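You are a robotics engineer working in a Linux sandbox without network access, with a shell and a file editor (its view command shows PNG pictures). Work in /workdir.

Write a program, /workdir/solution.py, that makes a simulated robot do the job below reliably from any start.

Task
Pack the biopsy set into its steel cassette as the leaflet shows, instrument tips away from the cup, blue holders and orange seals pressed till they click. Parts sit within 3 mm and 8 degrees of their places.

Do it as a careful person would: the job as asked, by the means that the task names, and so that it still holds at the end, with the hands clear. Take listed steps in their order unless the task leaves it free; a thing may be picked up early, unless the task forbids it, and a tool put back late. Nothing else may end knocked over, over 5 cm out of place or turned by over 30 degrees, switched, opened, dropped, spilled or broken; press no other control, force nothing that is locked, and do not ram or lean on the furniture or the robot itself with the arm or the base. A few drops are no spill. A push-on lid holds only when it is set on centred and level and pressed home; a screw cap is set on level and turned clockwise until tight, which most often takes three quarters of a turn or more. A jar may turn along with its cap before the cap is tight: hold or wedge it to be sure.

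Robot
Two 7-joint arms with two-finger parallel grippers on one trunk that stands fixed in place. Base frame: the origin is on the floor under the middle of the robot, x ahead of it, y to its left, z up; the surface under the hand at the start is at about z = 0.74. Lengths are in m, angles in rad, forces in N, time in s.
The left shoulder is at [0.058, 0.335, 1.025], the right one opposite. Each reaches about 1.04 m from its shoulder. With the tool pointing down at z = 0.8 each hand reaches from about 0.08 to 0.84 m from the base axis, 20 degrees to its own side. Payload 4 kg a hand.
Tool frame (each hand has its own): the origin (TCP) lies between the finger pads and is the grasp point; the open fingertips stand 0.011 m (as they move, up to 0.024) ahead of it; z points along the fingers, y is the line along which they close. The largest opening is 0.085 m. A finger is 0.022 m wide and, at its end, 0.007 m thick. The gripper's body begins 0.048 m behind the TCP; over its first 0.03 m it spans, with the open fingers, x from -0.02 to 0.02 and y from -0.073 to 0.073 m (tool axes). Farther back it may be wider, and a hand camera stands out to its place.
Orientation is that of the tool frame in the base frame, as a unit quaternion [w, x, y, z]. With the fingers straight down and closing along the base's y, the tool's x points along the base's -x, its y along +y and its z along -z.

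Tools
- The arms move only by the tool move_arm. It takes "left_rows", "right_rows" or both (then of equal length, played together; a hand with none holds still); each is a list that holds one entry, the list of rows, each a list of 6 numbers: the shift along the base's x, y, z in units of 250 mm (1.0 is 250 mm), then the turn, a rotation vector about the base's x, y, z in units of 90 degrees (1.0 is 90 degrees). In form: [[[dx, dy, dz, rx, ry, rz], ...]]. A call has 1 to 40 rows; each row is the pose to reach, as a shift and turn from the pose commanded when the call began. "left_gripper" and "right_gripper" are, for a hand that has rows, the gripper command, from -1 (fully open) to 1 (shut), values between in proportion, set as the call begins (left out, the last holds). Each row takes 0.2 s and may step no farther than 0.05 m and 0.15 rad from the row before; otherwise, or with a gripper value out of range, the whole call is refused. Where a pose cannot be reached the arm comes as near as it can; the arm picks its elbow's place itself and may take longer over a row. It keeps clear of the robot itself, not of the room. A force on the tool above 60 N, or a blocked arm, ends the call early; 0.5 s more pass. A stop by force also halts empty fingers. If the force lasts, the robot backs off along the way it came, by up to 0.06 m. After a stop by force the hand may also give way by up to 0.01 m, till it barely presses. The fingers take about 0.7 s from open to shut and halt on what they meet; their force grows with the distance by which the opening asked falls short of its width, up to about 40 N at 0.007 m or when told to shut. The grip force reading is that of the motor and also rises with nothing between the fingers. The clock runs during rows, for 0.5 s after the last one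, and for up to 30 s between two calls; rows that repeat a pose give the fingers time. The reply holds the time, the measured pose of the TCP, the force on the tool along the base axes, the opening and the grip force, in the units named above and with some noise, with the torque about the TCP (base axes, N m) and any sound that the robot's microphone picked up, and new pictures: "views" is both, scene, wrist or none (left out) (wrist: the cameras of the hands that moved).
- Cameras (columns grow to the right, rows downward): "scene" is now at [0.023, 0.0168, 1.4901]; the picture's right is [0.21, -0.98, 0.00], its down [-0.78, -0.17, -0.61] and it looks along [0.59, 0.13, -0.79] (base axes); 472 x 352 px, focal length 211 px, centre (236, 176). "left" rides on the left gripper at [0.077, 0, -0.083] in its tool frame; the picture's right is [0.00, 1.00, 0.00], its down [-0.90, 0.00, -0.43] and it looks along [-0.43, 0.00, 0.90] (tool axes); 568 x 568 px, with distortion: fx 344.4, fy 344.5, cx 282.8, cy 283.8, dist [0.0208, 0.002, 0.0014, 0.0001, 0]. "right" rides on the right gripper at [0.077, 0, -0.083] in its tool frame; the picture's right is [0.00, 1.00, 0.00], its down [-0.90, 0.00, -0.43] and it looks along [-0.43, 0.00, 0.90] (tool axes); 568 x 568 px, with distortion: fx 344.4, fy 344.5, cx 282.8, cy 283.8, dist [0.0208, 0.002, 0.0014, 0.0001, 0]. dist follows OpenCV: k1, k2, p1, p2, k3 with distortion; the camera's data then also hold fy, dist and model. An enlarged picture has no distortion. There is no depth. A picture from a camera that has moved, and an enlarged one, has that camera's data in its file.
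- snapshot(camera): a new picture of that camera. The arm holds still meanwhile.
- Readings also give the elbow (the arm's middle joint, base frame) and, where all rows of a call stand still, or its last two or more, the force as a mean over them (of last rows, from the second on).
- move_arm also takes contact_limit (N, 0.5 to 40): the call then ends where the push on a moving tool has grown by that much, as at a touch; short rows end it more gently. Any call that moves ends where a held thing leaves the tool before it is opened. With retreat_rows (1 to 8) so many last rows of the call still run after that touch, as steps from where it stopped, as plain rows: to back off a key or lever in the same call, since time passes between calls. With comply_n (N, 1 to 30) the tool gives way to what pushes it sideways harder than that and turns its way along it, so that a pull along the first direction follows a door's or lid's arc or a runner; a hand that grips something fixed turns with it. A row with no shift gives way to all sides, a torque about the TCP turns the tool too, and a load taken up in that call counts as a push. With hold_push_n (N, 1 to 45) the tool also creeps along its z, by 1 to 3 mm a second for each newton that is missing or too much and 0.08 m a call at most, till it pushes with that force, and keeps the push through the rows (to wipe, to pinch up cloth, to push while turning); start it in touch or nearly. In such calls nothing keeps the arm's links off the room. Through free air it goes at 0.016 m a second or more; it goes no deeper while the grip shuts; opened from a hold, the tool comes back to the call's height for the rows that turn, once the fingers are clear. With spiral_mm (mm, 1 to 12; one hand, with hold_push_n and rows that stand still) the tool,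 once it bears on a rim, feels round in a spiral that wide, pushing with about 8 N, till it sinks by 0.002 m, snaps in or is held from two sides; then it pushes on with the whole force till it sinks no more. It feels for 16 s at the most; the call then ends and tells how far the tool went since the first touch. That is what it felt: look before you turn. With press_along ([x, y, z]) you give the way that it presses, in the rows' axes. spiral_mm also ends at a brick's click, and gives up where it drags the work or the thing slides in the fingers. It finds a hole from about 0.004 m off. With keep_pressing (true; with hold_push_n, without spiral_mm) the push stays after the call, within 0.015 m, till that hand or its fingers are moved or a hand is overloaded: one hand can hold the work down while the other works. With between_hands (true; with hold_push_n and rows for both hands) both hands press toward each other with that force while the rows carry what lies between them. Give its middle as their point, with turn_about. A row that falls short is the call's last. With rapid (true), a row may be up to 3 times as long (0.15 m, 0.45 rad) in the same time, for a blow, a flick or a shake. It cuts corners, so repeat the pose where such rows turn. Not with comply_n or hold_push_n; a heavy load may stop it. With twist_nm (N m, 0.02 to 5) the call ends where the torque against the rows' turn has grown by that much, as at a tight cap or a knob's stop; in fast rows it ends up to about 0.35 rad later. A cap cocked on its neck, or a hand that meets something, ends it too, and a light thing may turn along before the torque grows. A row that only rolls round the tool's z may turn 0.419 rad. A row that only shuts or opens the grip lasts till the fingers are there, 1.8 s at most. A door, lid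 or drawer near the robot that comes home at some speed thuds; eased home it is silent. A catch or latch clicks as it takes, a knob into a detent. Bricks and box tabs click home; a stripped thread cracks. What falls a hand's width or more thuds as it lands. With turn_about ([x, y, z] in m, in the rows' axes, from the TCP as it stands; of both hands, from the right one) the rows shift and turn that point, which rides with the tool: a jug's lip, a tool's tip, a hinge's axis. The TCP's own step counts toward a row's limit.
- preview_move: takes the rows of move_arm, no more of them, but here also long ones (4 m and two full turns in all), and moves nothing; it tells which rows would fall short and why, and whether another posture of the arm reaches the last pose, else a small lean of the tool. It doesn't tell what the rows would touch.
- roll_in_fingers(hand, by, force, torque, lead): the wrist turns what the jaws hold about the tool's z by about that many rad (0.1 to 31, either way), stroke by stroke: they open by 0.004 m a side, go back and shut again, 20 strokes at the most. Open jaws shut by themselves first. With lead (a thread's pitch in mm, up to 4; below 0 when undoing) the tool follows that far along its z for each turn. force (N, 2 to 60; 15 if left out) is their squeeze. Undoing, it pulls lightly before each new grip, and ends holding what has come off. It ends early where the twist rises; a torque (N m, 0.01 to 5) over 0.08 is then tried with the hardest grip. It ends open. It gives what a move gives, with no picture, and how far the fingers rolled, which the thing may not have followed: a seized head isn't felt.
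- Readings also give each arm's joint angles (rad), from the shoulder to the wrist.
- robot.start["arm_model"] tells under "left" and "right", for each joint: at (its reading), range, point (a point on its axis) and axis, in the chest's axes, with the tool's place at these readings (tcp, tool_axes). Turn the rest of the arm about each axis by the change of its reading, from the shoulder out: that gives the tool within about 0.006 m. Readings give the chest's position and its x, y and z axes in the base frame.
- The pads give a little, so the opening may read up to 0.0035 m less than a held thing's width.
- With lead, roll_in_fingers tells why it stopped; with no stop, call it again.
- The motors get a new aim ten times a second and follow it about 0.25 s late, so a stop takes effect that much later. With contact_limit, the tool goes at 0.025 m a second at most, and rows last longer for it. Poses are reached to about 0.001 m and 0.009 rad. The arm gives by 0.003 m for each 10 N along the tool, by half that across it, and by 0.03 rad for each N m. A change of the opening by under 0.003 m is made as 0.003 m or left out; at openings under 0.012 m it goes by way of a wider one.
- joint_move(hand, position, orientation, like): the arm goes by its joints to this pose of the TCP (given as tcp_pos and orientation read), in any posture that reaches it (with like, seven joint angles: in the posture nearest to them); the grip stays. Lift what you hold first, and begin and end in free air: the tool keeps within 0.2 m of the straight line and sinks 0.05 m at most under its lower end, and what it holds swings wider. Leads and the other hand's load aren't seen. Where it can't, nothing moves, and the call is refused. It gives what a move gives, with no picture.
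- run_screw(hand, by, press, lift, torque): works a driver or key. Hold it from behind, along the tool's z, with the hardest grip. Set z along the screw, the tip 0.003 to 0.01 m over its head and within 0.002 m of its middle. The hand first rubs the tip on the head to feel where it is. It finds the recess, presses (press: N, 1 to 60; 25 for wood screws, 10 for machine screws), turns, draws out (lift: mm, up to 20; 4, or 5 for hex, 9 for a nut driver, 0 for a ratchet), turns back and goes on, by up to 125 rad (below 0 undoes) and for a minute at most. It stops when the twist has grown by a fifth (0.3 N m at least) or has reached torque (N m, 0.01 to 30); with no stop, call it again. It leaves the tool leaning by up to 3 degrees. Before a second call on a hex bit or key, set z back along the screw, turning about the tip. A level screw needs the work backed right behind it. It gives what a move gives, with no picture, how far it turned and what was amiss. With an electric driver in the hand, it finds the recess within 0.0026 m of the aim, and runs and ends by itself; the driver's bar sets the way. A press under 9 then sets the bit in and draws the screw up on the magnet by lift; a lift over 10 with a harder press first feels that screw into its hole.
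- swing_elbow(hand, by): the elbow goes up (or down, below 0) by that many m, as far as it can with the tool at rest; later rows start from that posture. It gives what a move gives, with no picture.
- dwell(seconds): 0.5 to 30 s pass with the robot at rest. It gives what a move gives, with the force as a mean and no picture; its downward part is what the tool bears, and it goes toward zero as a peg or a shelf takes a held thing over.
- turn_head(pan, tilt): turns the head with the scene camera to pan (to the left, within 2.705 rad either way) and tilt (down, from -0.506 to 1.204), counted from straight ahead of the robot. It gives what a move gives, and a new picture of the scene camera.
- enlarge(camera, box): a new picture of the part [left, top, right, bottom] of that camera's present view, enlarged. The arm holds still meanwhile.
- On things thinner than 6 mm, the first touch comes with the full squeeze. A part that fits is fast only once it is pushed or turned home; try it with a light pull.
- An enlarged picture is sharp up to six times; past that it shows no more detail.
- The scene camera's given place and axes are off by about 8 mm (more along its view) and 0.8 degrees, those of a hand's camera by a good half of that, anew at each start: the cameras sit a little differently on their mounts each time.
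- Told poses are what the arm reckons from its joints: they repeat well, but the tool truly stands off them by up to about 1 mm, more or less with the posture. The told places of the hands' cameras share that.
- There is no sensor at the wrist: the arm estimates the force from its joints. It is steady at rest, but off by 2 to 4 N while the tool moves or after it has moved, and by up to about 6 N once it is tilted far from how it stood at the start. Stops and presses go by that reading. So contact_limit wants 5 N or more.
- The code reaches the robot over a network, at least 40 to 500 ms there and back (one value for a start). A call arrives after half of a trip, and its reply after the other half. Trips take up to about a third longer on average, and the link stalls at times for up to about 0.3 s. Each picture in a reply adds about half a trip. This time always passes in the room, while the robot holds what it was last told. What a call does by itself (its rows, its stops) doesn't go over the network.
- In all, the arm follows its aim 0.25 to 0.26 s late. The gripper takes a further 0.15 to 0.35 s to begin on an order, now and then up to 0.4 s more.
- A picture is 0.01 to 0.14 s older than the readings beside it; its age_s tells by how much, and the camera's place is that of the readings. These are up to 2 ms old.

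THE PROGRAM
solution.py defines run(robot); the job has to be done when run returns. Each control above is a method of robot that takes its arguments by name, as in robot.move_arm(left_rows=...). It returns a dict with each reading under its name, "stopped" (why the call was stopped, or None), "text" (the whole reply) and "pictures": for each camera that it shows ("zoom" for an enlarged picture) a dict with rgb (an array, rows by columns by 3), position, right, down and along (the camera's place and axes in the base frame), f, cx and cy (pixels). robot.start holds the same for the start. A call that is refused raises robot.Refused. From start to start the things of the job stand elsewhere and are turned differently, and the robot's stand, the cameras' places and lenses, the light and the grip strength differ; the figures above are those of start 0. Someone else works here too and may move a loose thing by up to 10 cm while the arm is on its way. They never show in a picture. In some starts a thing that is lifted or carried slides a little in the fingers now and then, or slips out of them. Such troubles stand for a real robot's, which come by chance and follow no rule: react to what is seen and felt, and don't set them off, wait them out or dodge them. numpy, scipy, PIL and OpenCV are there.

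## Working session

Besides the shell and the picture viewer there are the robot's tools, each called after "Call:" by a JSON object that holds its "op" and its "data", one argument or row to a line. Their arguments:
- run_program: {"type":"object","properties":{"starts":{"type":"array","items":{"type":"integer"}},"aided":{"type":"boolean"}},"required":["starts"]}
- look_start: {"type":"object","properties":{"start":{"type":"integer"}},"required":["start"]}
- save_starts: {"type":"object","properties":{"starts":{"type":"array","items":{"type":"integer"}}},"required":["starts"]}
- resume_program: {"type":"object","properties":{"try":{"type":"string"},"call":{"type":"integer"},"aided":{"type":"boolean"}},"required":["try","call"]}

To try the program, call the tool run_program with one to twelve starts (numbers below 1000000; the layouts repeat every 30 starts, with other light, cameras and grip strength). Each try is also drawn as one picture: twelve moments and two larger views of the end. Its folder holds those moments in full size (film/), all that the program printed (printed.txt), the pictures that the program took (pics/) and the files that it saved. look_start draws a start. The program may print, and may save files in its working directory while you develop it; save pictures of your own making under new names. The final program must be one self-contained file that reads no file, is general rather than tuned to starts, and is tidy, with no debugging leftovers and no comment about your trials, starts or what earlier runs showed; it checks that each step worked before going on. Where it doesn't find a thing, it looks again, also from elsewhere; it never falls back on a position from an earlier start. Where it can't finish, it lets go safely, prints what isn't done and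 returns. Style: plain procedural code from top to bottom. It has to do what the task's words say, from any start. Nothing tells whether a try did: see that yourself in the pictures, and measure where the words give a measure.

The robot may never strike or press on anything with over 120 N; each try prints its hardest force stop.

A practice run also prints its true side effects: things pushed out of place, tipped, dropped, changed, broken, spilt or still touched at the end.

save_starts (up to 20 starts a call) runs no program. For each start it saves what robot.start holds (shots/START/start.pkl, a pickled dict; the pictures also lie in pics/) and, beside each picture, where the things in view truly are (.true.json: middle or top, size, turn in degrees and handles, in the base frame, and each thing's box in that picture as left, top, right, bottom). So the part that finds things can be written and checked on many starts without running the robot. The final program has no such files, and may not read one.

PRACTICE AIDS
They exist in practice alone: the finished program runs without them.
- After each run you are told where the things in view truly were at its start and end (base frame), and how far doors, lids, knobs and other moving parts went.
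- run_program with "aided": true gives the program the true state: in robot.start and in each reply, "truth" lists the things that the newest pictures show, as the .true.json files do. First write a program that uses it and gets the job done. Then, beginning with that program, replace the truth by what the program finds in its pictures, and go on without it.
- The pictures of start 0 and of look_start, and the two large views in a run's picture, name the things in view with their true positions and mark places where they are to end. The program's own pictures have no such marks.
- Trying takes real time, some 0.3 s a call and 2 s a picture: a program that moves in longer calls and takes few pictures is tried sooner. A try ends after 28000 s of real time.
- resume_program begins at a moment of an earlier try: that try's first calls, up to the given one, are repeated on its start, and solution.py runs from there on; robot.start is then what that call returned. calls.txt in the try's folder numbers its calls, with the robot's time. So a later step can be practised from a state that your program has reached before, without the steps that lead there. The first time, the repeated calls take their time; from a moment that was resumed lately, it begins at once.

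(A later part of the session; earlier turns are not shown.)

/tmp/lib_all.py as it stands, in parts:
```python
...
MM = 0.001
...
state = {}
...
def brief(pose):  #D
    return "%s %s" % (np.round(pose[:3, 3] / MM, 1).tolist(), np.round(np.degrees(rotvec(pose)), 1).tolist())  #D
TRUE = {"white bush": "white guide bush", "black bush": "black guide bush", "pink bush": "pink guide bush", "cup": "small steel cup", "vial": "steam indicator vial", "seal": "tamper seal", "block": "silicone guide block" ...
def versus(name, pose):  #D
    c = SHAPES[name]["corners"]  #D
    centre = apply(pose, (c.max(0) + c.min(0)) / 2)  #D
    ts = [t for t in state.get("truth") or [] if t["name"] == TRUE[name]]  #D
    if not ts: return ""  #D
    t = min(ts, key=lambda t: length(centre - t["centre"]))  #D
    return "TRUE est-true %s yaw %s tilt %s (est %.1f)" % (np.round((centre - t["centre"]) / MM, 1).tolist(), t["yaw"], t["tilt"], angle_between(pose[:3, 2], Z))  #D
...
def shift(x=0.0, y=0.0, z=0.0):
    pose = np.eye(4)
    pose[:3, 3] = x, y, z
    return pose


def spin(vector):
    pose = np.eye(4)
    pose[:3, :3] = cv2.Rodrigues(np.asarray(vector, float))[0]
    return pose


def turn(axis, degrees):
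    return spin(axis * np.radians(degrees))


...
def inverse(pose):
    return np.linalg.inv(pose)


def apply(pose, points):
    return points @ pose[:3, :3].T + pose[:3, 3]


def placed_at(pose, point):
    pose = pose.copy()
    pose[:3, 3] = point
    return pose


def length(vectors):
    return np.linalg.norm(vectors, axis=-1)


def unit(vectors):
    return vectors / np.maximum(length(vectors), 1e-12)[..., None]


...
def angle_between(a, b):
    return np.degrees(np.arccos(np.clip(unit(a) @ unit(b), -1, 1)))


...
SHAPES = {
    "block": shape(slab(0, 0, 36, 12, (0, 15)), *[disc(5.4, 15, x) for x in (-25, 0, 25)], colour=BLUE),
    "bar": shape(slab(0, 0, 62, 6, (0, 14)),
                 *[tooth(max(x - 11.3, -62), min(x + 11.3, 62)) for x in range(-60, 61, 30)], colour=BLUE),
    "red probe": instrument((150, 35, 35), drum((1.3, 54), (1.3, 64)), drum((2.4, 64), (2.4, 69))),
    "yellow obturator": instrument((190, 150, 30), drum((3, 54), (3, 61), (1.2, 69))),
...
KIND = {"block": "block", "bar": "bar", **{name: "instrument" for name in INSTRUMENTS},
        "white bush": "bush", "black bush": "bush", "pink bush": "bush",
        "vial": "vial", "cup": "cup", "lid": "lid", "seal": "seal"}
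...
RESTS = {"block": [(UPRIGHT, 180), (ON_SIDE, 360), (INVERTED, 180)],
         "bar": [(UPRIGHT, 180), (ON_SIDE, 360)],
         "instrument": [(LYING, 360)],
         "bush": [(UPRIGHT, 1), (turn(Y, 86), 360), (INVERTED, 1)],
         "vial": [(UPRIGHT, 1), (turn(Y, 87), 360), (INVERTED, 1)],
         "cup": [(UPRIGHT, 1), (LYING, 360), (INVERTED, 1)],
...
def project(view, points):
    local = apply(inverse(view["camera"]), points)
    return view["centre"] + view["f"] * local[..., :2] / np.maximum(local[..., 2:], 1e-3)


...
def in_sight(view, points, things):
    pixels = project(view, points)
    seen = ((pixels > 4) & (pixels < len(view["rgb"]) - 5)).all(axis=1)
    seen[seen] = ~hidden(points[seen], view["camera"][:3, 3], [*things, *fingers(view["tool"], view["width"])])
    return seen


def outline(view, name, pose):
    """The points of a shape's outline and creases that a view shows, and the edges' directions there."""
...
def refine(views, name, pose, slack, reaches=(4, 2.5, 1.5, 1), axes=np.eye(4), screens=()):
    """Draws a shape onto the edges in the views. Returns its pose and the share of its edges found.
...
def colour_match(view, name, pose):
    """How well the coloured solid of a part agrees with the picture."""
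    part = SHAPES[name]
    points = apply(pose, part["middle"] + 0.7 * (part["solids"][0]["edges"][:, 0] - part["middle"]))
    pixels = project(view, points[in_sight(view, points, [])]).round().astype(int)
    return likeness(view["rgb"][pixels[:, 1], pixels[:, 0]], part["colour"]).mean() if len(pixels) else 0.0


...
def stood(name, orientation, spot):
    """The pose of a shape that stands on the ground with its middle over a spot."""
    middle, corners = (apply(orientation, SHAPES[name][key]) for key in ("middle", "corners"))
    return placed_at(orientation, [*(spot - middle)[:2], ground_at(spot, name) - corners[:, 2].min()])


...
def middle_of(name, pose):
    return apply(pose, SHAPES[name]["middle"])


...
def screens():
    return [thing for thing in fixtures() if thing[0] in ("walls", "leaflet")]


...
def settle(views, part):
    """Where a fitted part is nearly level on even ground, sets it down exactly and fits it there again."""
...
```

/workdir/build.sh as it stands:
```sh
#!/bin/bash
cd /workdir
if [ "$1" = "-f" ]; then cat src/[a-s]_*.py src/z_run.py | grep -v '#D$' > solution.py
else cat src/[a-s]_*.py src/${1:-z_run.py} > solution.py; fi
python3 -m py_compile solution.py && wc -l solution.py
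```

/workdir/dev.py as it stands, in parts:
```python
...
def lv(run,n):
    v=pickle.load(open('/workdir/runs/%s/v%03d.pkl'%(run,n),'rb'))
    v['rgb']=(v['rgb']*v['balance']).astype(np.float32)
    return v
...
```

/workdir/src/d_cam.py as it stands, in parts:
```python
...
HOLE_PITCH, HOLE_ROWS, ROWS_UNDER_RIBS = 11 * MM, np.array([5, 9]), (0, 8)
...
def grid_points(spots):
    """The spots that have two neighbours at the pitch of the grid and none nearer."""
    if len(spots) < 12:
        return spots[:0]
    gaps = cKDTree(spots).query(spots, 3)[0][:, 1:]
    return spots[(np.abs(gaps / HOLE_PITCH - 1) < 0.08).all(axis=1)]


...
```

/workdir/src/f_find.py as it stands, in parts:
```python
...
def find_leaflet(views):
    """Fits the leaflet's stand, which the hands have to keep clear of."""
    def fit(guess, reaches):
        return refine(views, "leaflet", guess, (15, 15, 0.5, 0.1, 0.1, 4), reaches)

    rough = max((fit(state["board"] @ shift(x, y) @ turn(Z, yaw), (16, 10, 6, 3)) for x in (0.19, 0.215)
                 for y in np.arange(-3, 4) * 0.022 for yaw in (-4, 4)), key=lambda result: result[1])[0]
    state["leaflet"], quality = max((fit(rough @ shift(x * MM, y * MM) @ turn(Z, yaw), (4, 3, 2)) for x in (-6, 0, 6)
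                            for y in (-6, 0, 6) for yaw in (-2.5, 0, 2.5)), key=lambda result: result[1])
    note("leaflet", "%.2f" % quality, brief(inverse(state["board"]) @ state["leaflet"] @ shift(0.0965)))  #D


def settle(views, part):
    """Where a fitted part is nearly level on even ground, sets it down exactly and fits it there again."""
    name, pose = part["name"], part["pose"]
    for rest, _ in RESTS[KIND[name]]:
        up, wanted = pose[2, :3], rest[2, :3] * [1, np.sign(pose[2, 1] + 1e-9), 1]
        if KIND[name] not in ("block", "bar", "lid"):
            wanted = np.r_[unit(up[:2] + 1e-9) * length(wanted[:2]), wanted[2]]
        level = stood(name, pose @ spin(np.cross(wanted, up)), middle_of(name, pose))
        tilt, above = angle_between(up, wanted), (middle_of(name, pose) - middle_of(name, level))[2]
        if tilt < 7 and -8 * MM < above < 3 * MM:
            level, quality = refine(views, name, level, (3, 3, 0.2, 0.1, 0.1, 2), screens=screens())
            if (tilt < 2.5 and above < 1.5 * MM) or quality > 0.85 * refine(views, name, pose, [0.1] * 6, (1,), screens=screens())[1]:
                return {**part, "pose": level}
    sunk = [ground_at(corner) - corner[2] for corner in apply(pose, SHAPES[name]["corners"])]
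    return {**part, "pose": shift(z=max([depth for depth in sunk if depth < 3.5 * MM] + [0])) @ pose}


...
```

```bash
cd /workdir; cat sm.py; cat dev.py; cat vm.py
```

```text
import sys,re,glob
import numpy as np
for R in sys.argv[1:]:
  for d in sorted(glob.glob('runs/%s*'%R)):
    print('==',d, open(d+'/printed.txt').read().strip()[:200]); tops=[]; shorts=[]; step=''
    for l in open(d+'/log.txt'):
        l=re.sub(r' +',' ',l.strip()).replace(', ',','); t,cpu,*r=l.split(' ',2); r=r[0] if r else ''
        r=re.sub(r' yaw [-0-9.]+','',r).replace('TRUE est-true','T')
        v=[np.array(eval(x)) for x in re.findall(r'\[[-0-9.,]+\]',r)]
        show=False
        if r.startswith('STEP'): step=r[5:]
        if r.startswith(('TROUBLE','LOST','short of')): show=True
        if r.startswith('in hand'): show=np.linalg.norm(v[0])>2.6 or np.linalg.norm(v[1])>3.5 or (len(v)>2 and np.linalg.norm(v[2])>3) or float(re.search(r' (\d\.\d\d) ',r).group(1))<0.42
        if r.startswith('last look'): show=np.linalg.norm(v[0])>2.2 or (len(v)>2 and np.linalg.norm(v[2])>2.6) or float(re.search(r' (\d\.\d\d) ',r).group(1))<0.45
        if r.startswith('CHECK'): show=np.linalg.norm(v[0][:2])>1.8 or (v[0][2]>1.8 and 'bush' not in r) or float(re.search(r' (\d\.\d\d) ',r).group(1))<0.45
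        if r.startswith('examine'): show=max(map(float,re.findall(r'(\d\.\d\d)/',r)))<0.5
        if r.startswith('plan'): show='place' in r or 'askew' in r or (float(re.search(r' (\d+\.\d\d) ',r).group(1))>3 and 'meeting' not in r) or float(re.search(r' (\d+\.\d\d) ',r).group(1))>8; r=re.sub(r' \[.*?\]','',r)
        if 'first touch' in r: shorts.append(step.split()[-1]+str((np.array(eval(re.search(r'touch: (\[.*?\])',r).group(1)))*1000).round(1).tolist()).replace(' ',''))
        if re.search('thud|pop|crack|passed its limit|left the|out of reach|slipped',r): show=True; r=re.sub(r'err .* w ','w ',r)[:330]
        if r.startswith('on top'): top=r.split()[2]
        if r.startswith('PRESSED'): tops.append('%s %s>%s%s'%(step.split()[0],top,r.split()[-2],'' if r.endswith('True') else ' FAIL'))
        if show: print(t,r[:230])
    print('  tops:','; '.join(tops)); print('  spirals:',' '.join(shorts),' cpu',cpu)
import glob, pickle, sys, numpy as np
np.set_printoptions(precision=2,suppress=True,linewidth=170)
src="".join(open(f).read() for f in sorted(glob.glob('/workdir/src/[a-s]_*.py')))
open('/tmp/lib_all.py','w').write(src)
exec(compile(src,'/tmp/lib_all.py','exec'))
def note(*w): print(*w)
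def lv(run,n):
    v=pickle.load(open('/workdir/runs/%s/v%03d.pkl'%(run,n),'rb'))
    v['rgb']=(v['rgb']*v['balance']).astype(np.float32)
    return v
def gridrect(v,plane,half,pixel,step=10,gain=1.3):
    im=np.clip(rectify(v,v['rgb'].astype(np.float32),plane,half,pixel)*gain,0,255).astype(np.uint8)[:,:,::-1].copy()
    h,w=im.shape[:2]
    for k in range(-300,300):
        u=int(round(w//2+k*MM/pixel)); t=int(round(h//2+k*MM/pixel))
        if 0<=u<w:
            cv2.line(im,(u,0),(u,10 if k%5==0 else 4),(0,0,255),1)
            if k%step==0: cv2.putText(im,str(k),(u+2,22),0,0.4,(0,0,255),1); im[::4,u]=(0,0,255)
        if 0<=t<h:
            cv2.line(im,(0,t),(10 if k%5==0 else 4,t),(0,0,255),1)
            if k%step==0: cv2.putText(im,str(k),(12,t-2),0,0.4,(0,0,255),1); im[t,::4]=(0,0,255)
    return im
def stack(ims,out='m.png'):
    w=max(i.shape[1] for i in ims)
    cv2.imwrite(out,np.vstack([np.pad(i,((0,4),(0,w-i.shape[1]),(0,0))) for i in ims]))
def row(ims):
    h=max(i.shape[0] for i in ims)
    return np.hstack([np.pad(i,((0,h-i.shape[0]),(0,4),(0,0))) for i in ims])
from dev import *
# vm.py run cols size n n n
run=sys.argv[1];cols=int(sys.argv[2]);sz=int(sys.argv[3]);ims=[]
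for n in sys.argv[4:]:
    a=np.clip(lv(run,int(n))['rgb'],0,255).astype(np.uint8)[:,:,::-1]
    a=cv2.resize(a,(sz,sz),interpolation=cv2.INTER_AREA); cv2.putText(a,n,(3,14),0,0.5,(0,255,255),1); ims.append(a)
while len(ims)%cols: ims.append(np.zeros((sz,sz,3),np.uint8))
cv2.imwrite('m.png',np.vstack([np.hstack(ims[i:i+cols]) for i in range(0,len(ims),cols)]))
```

```bash
cd /workdir && ls -la --time-style=full-iso runs/019*/printed.txt runs/019*/v001.pkl | awk '{print $7,$9}'; nproc; cat > set1.py <<'EOF'
from dev import *
import re,time
def note(*w): pass
def settle2(views, part):
    name, pose = part["name"], part["pose"]
    for rest, _ in RESTS[KIND[name]]:
        up, wanted = pose[2, :3], rest[2, :3] * [1, np.sign(pose[2, 1] + 1e-9), 1]
        if KIND[name] not in ("block", "bar", "lid"):
            wanted = np.r_[unit(up[:2] + 1e-9) * length(wanted[:2]), wanted[2]]
        level = stood(name, placed_at(pose, 0) @ spin(np.cross(wanted, up)), middle_of(name, pose))
        tilt, above = angle_between(up, wanted), (middle_of(name, pose) - middle_of(name, level))[2]
        if tilt < 7 and -8 * MM < above < 3 * MM:
            level, quality = refine(views, name, level, (3, 3, 0.2, 0.1, 0.1, 2), screens=screens())
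            q0=refine(views, name, pose, [0.1] * 6, (1,), screens=screens())[1]
            if (tilt < 2.5 and above < 1.5 * MM) or quality > 0.85 * q0:
                return level,tilt,above,quality,q0
            return None,tilt,above,quality,q0
    return None,0,0,0,0
rows={}
for run in sorted(glob.glob('runs/019*')+glob.glob('runs/017*')):
    run=run[5:]; last=[]
    for l in open('runs/%s/log.txt'%run):
        m=re.search(r'photo (\d+)',l)
        if m: last.append(int(m.group(1)))
        m=re.search(r' examine (.*?) \d\.\d\d/.* (\[.*?\]) (\[.*?\]) TRUE',l)
        if m:
            views=[lv(run,n) for n in last[-2:]]; state.clear(); state.update(views[1]['state'])
            name=m.group(1); pose=shift(*np.array(eval(m.group(2)))*MM)@spin(np.radians(eval(m.group(3))))
            old=settle(views,{"name":name,"pose":pose})["pose"]
            r=settle2(views,{"name":name,"pose":pose})
            e=lambda p: np.array(eval(re.search(r'\[.*?\]',versus(name,p)).group(0)))
            if np.abs(e(old)).max()>10: continue
            if r[0] is None: print(run,name,'not levelled',np.round(r[1:],4),versus(name,old)); continue
            rows.setdefault(KIND[name],[]).append(np.r_[e(old),e(r[0]),r[1],r[3]/r[4]])
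for k,v in rows.items():
    v=np.array(v); print(k,len(v),'mean',v.mean(0),'\n   sd',v.std(0),'max',np.abs(v).max(0))
EOF
python3 set1.py
```

```text
14:31:53.390090173 runs/019_start30/printed.txt
14:06:04.871855058 runs/019_start30/v001.pkl
14:34:23.213775876 runs/019_start31/printed.txt
14:06:04.979033304 runs/019_start31/v001.pkl
14:30:53.872340353 runs/019_start39/printed.txt
14:06:04.972537500 runs/019_start39/v001.pkl
14:30:57.980996002 runs/019_start7/printed.txt
14:06:04.466540748 runs/019_start7/v001.pkl
2
017_start2 bar not levelled [0 0 0 0] TRUE est-true [0.4, -1.5, 1.1] yaw 90.0 tilt 91 (est 92.7)
017_start4 purple gauge not levelled [0.4  0.   0.4  0.52] TRUE est-true [-1.3, 0.2, 1.6] yaw -180.0 tilt 15 (est 89.6)
017_start4 red probe not levelled [1.   0.   0.44 0.59] TRUE est-true [0.6, -0.3, 1.8] yaw 180.0 tilt 15 (est 89.0)
019_start31 bar not levelled [0 0 0 0] TRUE est-true [-0.1, 0.5, 0.1] yaw 180.0 tilt 76 (est 76.5)
019_start7 bar not levelled [0 0 0 0] TRUE est-true [0.9, 0.4, 0.7] yaw 90.0 tilt 88 (est 87.8)
019_start7 seal not levelled [0 0 0 0] TRUE est-true [-0.6, 1.7, 4.9] yaw -159.0 tilt 0 (est 3.4)
block 7 mean [ 0.11 -0.03  0.93 -0.07  0.13  0.57  1.13  0.9 ] 
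   sd [0.41 0.47 0.18 0.34 0.48 0.22 0.5  0.06] max [0.9  0.9  1.3  0.6  1.1  1.   2.11 0.98]
bar 11 mean [-0.03  0.18  0.62 -0.02  0.26  0.16  0.44  0.91] 
   sd [0.74 0.51 0.32 0.65 0.46 0.22 0.31 0.08] max [1.5  1.2  1.3  1.4  0.9  0.7  1.19 1.01]
instrument 26 mean [-0.61  0.41 -0.67 -0.64  0.38 -0.12  0.71  0.9 ] 
   sd [1.04 0.53 1.25 1.02 0.61 0.21 0.52 0.13] max [2.1  1.2  3.1  2.1  1.3  0.5  1.9  1.02]
bush 23 mean [0.15 0.05 0.71 0.09 0.08 0.6  0.73 0.97] 
   sd [0.35 0.66 0.23 0.33 0.67 0.23 0.46 0.02] max [0.9  1.7  1.2  0.9  1.9  1.   1.73 1.01]
vial 7 mean [ 0.41  0.   -0.47  0.24  0.19  0.14  1.03  0.99] 
   sd [0.95 0.81 1.95 0.39 0.69 0.21 0.4  0.06] max [2.5  1.8  5.2  0.9  1.6  0.5  1.92 1.11]
cup 8 mean [ 0.61 -0.19  0.69  0.3  -0.04  0.14  1.84  0.9 ] 
   sd [0.58 0.74 0.17 0.4  0.56 0.19 0.39 0.04] max [1.6  1.6  0.9  1.2  1.3  0.5  2.42 0.96]
lid 7 mean [0.46 0.26 0.4  0.46 0.3  0.64 0.62 0.95] 
   sd [0.58 0.68 0.58 0.53 0.53 0.21 0.45 0.05] max [1.3  1.5  0.9  1.3  1.3  1.   1.48 1.01]
seal 14 mean [ 0.29 -0.17  0.74  0.23 -0.14  0.63  0.51  0.99] 
   sd [0.46 0.58 0.28 0.42 0.6  0.24 0.39 0.01] max [0.9  1.1  1.4  0.8  1.   1.   1.14 1.01]
```

```bash
cd /workdir && python3 - <<'EOF'
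p='src/f_find.py'; s=open(p).read()
s=s.replace("level = stood(name, pose @ spin(np.cross(wanted, up)), middle_of(name, pose))","level = stood(name, placed_at(pose, 0) @ spin(np.cross(wanted, up)), middle_of(name, pose))")
s=s.replace("if tilt < 7 and -8 * MM < above < 3 * MM:","if tilt < 7 and -8 * MM < above < 6 * MM:")
s=s.replace("""    state["leaflet"], quality = max((fit(rough @ shift(x * MM, y * MM) @ turn(Z, yaw), (4, 3, 2)) for x in (-6, 0, 6)
                            for y in (-6, 0, 6) for yaw in (-2.5, 0, 2.5)), key=lambda result: result[1])
    note("leaflet", "%.2f" % quality, brief(""","""    state["leaflet"] = max((fit(rough @ shift(x * MM, y * MM) @ turn(Z, yaw), (4, 3, 2)) for x in (-6, 0, 6)
                            for y in (-6, 0, 6) for yaw in (-2.5, 0, 2.5)), key=lambda result: result[1])[0]
    note("leaflet", brief(""")
open(p,'w').write(s)
p='src/d_cam.py'; s=open(p).read()
s=s.replace("""    gaps = cKDTree(spots).query(spots, 3)[0][:, 1:]
    return spots[(np.abs(gaps / HOLE_PITCH - 1) < 0.08).all(axis=1)]""","""    distances = cKDTree(spots).query(spots, 3)[0][:, 1:]
    return spots[(np.abs(distances / HOLE_PITCH - 1) < 0.08).all(axis=1)]""")
open(p,'w').write(s)
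EOF
cat > slide1.py <<'EOF'
from dev import *
import re,time
def note(*w): pass
rng=np.random.default_rng(int(sys.argv[1]) if len(sys.argv)>1 else 0)
def old(view,name,prior):
    return refine([view], name, prior, (1, 0.5, 2, 0.7, 3, 0.7), axes=view["tool"])
def new(view,name,prior):
    tool=view["tool"]
    def fit(pose,slack,reaches=(4,2.5,1.5,1)):
        pose,q=refine([view], name, pose, slack, reaches, axes=tool)
        return pose,q*min(1,0.4+colour_match(view,name,pose))
    best=fit(prior,(1,0.5,2,0.7,3,0.7))
    pads=tool@shift(z=0.012)
    slid=[fit(shift(z=-drop*MM)@pads@shift(x*MM)@turn(Y,a)@inverse(pads)@prior,(4,0.5,4,0.7,10,0.7),(4,3,2.5,1.5,1)) for drop,x in ((0,0),(6,0),(12,0),(0,-6),(0,6)) for a in (-10,0,10)]
    s=max(slid,key=lambda f:f[1])
    return s if s[1]>best[1]+MARGIN else best
MARGIN=0.08
res={}
for run in sorted(glob.glob('runs/019*')):
    run=run[5:]; last=[]
    for l in open('runs/%s/log.txt'%run):
        m=re.search(r'photo (\d+)',l)
        if m: last.append(int(m.group(1)))
        if ' in hand ' in l:
            view=lv(run,last[-1]); state.clear(); state.update(view['state'])
            held=state['held'][view['hand']]; name=held['name']; tool=view['tool']
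            prior=tool@held['pose']; ref,q=old(view,name,prior)
            def err(p):
                c=SHAPES[name]['corners']; d=(apply(p,c)-apply(ref,c))/MM
                return length(d[:,:2]).max(), np.abs(d[:,2]).max()
            p0=new(view,name,prior)[0]
            out=[err(p0)]
            for kind in range(3):
                pads=tool@shift(z=0.012)
                if kind==0: d=shift(z=rng.uniform(2,8)*MM)
                if kind==1: d=pads@turn(Y,rng.choice([-1,1])*rng.uniform(4,14))@inverse(pads)
                if kind==2: d=pads@shift(rng.uniform(-6,6)*MM,0,rng.uniform(-6,0)*MM)@turn(Y,rng.uniform(-8,8))@inverse(pads)
                t=time.time(); out+=[err(old(view,name,d@prior)[0]),err(new(view,name,d@prior)[0])]; dt=time.time()-t
            res.setdefault(KIND[name],[]).append(np.ravel(out))
print('dt',dt)
for k,v in res.items():
    v=np.array(v); print('%-10s'%k,len(v),'median',np.median(v,0).round(1),'\n              max',v.max(0).round(1))
EOF
python3 slide1.py
```

```text
dt 0.39005589485168457
block      4 median [0.  0.  0.8 6.1 0.5 1.5 4.  8.1 0.1 0.3 3.2 6.5 0.  0.2] 
              max [ 1.   3.   1.1  9.5  1.1  3.1  6.6 11.7  1.1  3.1  4.6  7.4  1.   3. ]
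bar        15 median [0.  0.  0.7 7.  0.2 0.1 5.5 9.7 0.1 0.1 4.7 7.  0.9 1.4] 
              max [ 2.6  7.   1.6  9.1  3.4  6.3 16.  18.7  4.   6.8  9.1 12.9  6.6 11.2]
instrument 16 median [0.  0.  1.  7.5 1.5 4.8 2.  8.1 1.7 6.  3.5 8.9 2.6 6.1] 
              max [ 2.3 12.3  1.7 10.1  3.2 12.2  7.7 13.9  3.3 13.9  6.6 14.1  6.2 13.5]
bush       14 median [0.  0.  1.5 6.3 0.7 1.4 5.2 2.2 0.5 1.3 4.9 4.3 0.6 1.2] 
              max [ 0.   0.   4.3  9.5  3.3  2.6  7.6  2.9 13.  10.1  8.3  7.2  3.5  6.7]
vial       4 median [0.9 2.3 1.  3.4 1.3 3.5 4.9 2.3 0.8 2.3 4.2 3.  3.8 5.9] 
              max [ 8.5 13.8  1.2  4.8  6.5  6.4  7.3  3.2  4.1  3.2  8.6  5.4  5.3 11.4]
cup        4 median [0.8 1.2 0.8 7.1 0.9 1.7 3.8 4.6 0.9 1.6 3.7 4.9 1.7 2.3] 
              max [2.3 3.  1.1 9.3 2.3 3.1 6.6 6.9 2.3 5.9 5.6 6.2 3.3 3.6]
lid        4 median [ 1.1  5.4  1.1  9.9  1.2  7.5  4.5 14.5  1.9 10.7  3.7  6.9  1.8  8.4] 
              max [ 3.8 25.9  2.5 12.7  3.  22.   6.2 19.3  2.9 20.   7.4 14.5  4.9 18.6]
seal       8 median [0.  0.  0.9 3.9 1.4 4.2 2.5 3.2 1.3 2.7 4.  3.6 2.7 4.1] 
              max [ 4.1 14.3  1.6  7.   4.3  9.1  5.4  4.3  5.1 10.3  7.4  8.5  5.5 10.6]
```

```bash
cd /workdir && cat > ih.py <<'EOF'
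from dev import *
import re
run=sys.argv[1]; ims=[]; last=[]
def draw(view,name,pose,col,a):
    p,_=outline(view,name,pose); s=in_sight(view,p,[])
    for u in project(view,p[s]): cv2.circle(a,tuple(int(x) for x in u),1,col,-1)
for l in open('runs/%s/log.txt'%run):
    m=re.search(r'photo (\d+)',l)
    if m: last.append(int(m.group(1)))
    if ' in hand ' in l:
        view=lv(run,last[-1]); state.clear(); state.update(view['state'])
        held=state['held'][view['hand']]; name=held['name']
        if name in ('green tamper','yellow obturator','black bush'): continue
        a=np.clip(view['rgb']*1.2,0,255).astype(np.uint8)[:,:,::-1].copy()
        draw(view,name,view['tool']@held['pose'],(0,255,255),a)
        a=cv2.resize(a,(380,380),interpolation=cv2.INTER_AREA); cv2.putText(a,str(last[-1]),(3,14),0,0.5,(0,255,255),1); ims.append(a)
ims=ims[:12]
cv2.imwrite('m.png',np.vstack([np.hstack(ims[i:i+4]) for i in range(0,12,4)]))
EOF
python3 ih.py 019_start30
```

```text
(no output)
```

View /workdir/m.png

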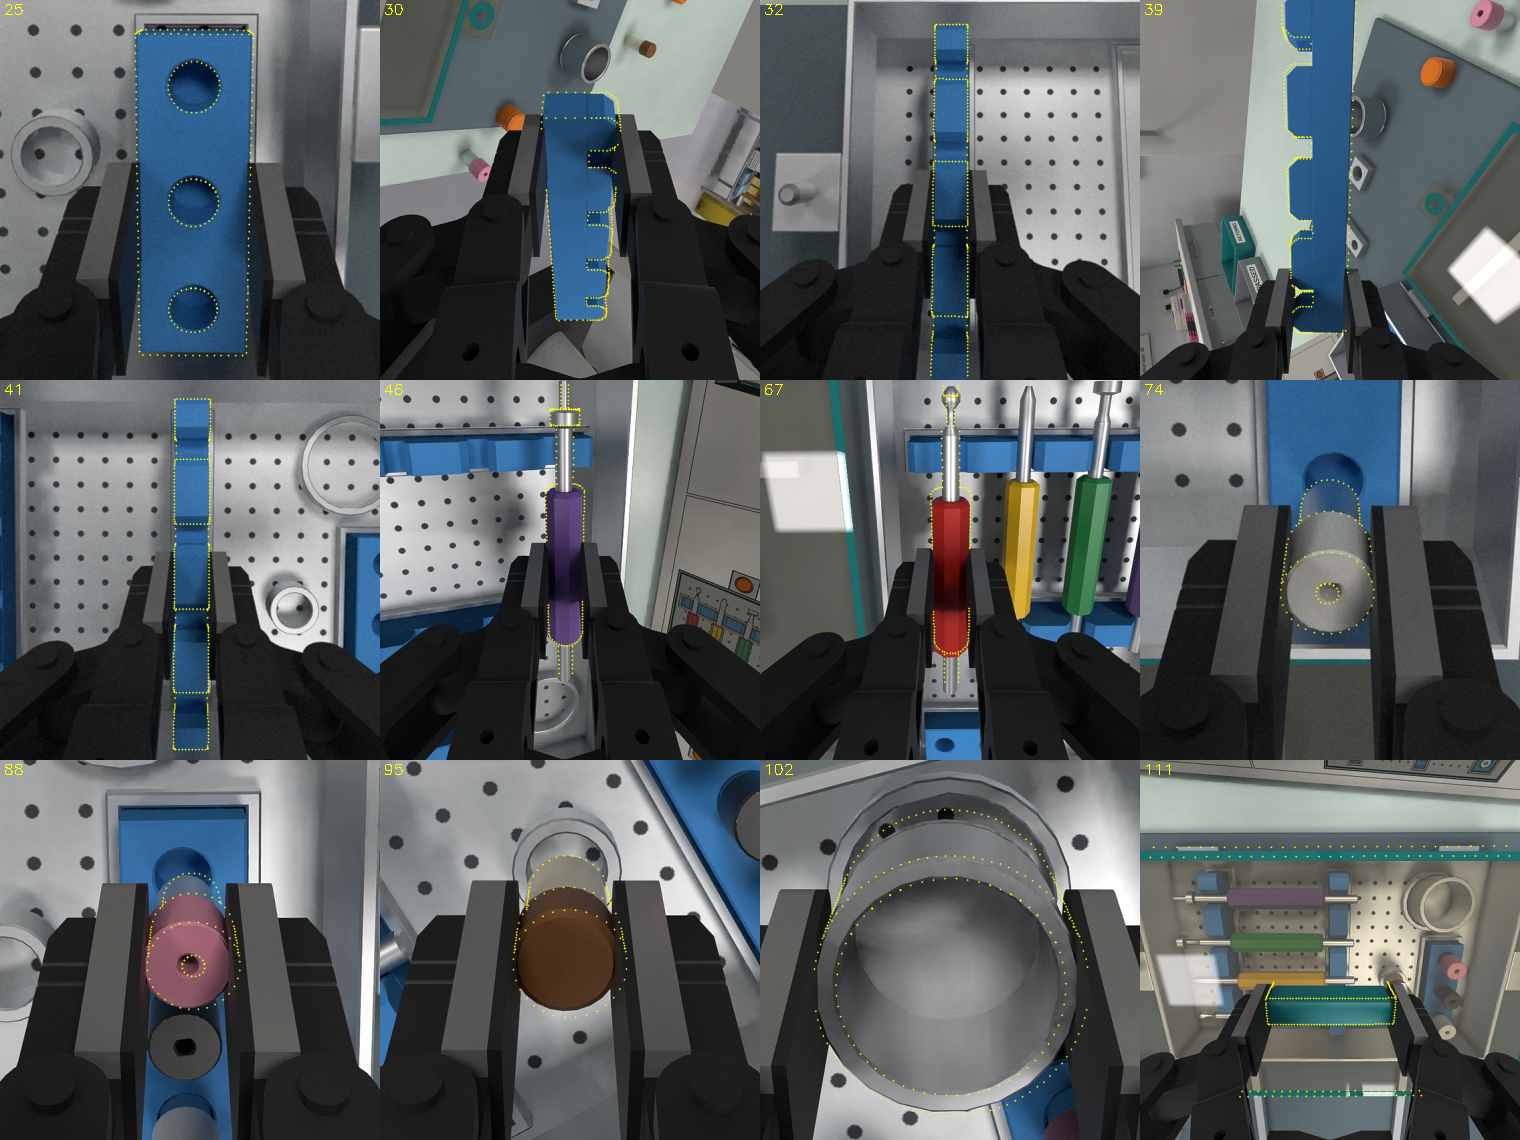

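```bash
cd /workdir && ./build.sh
```

```text
1577 solution.py
```

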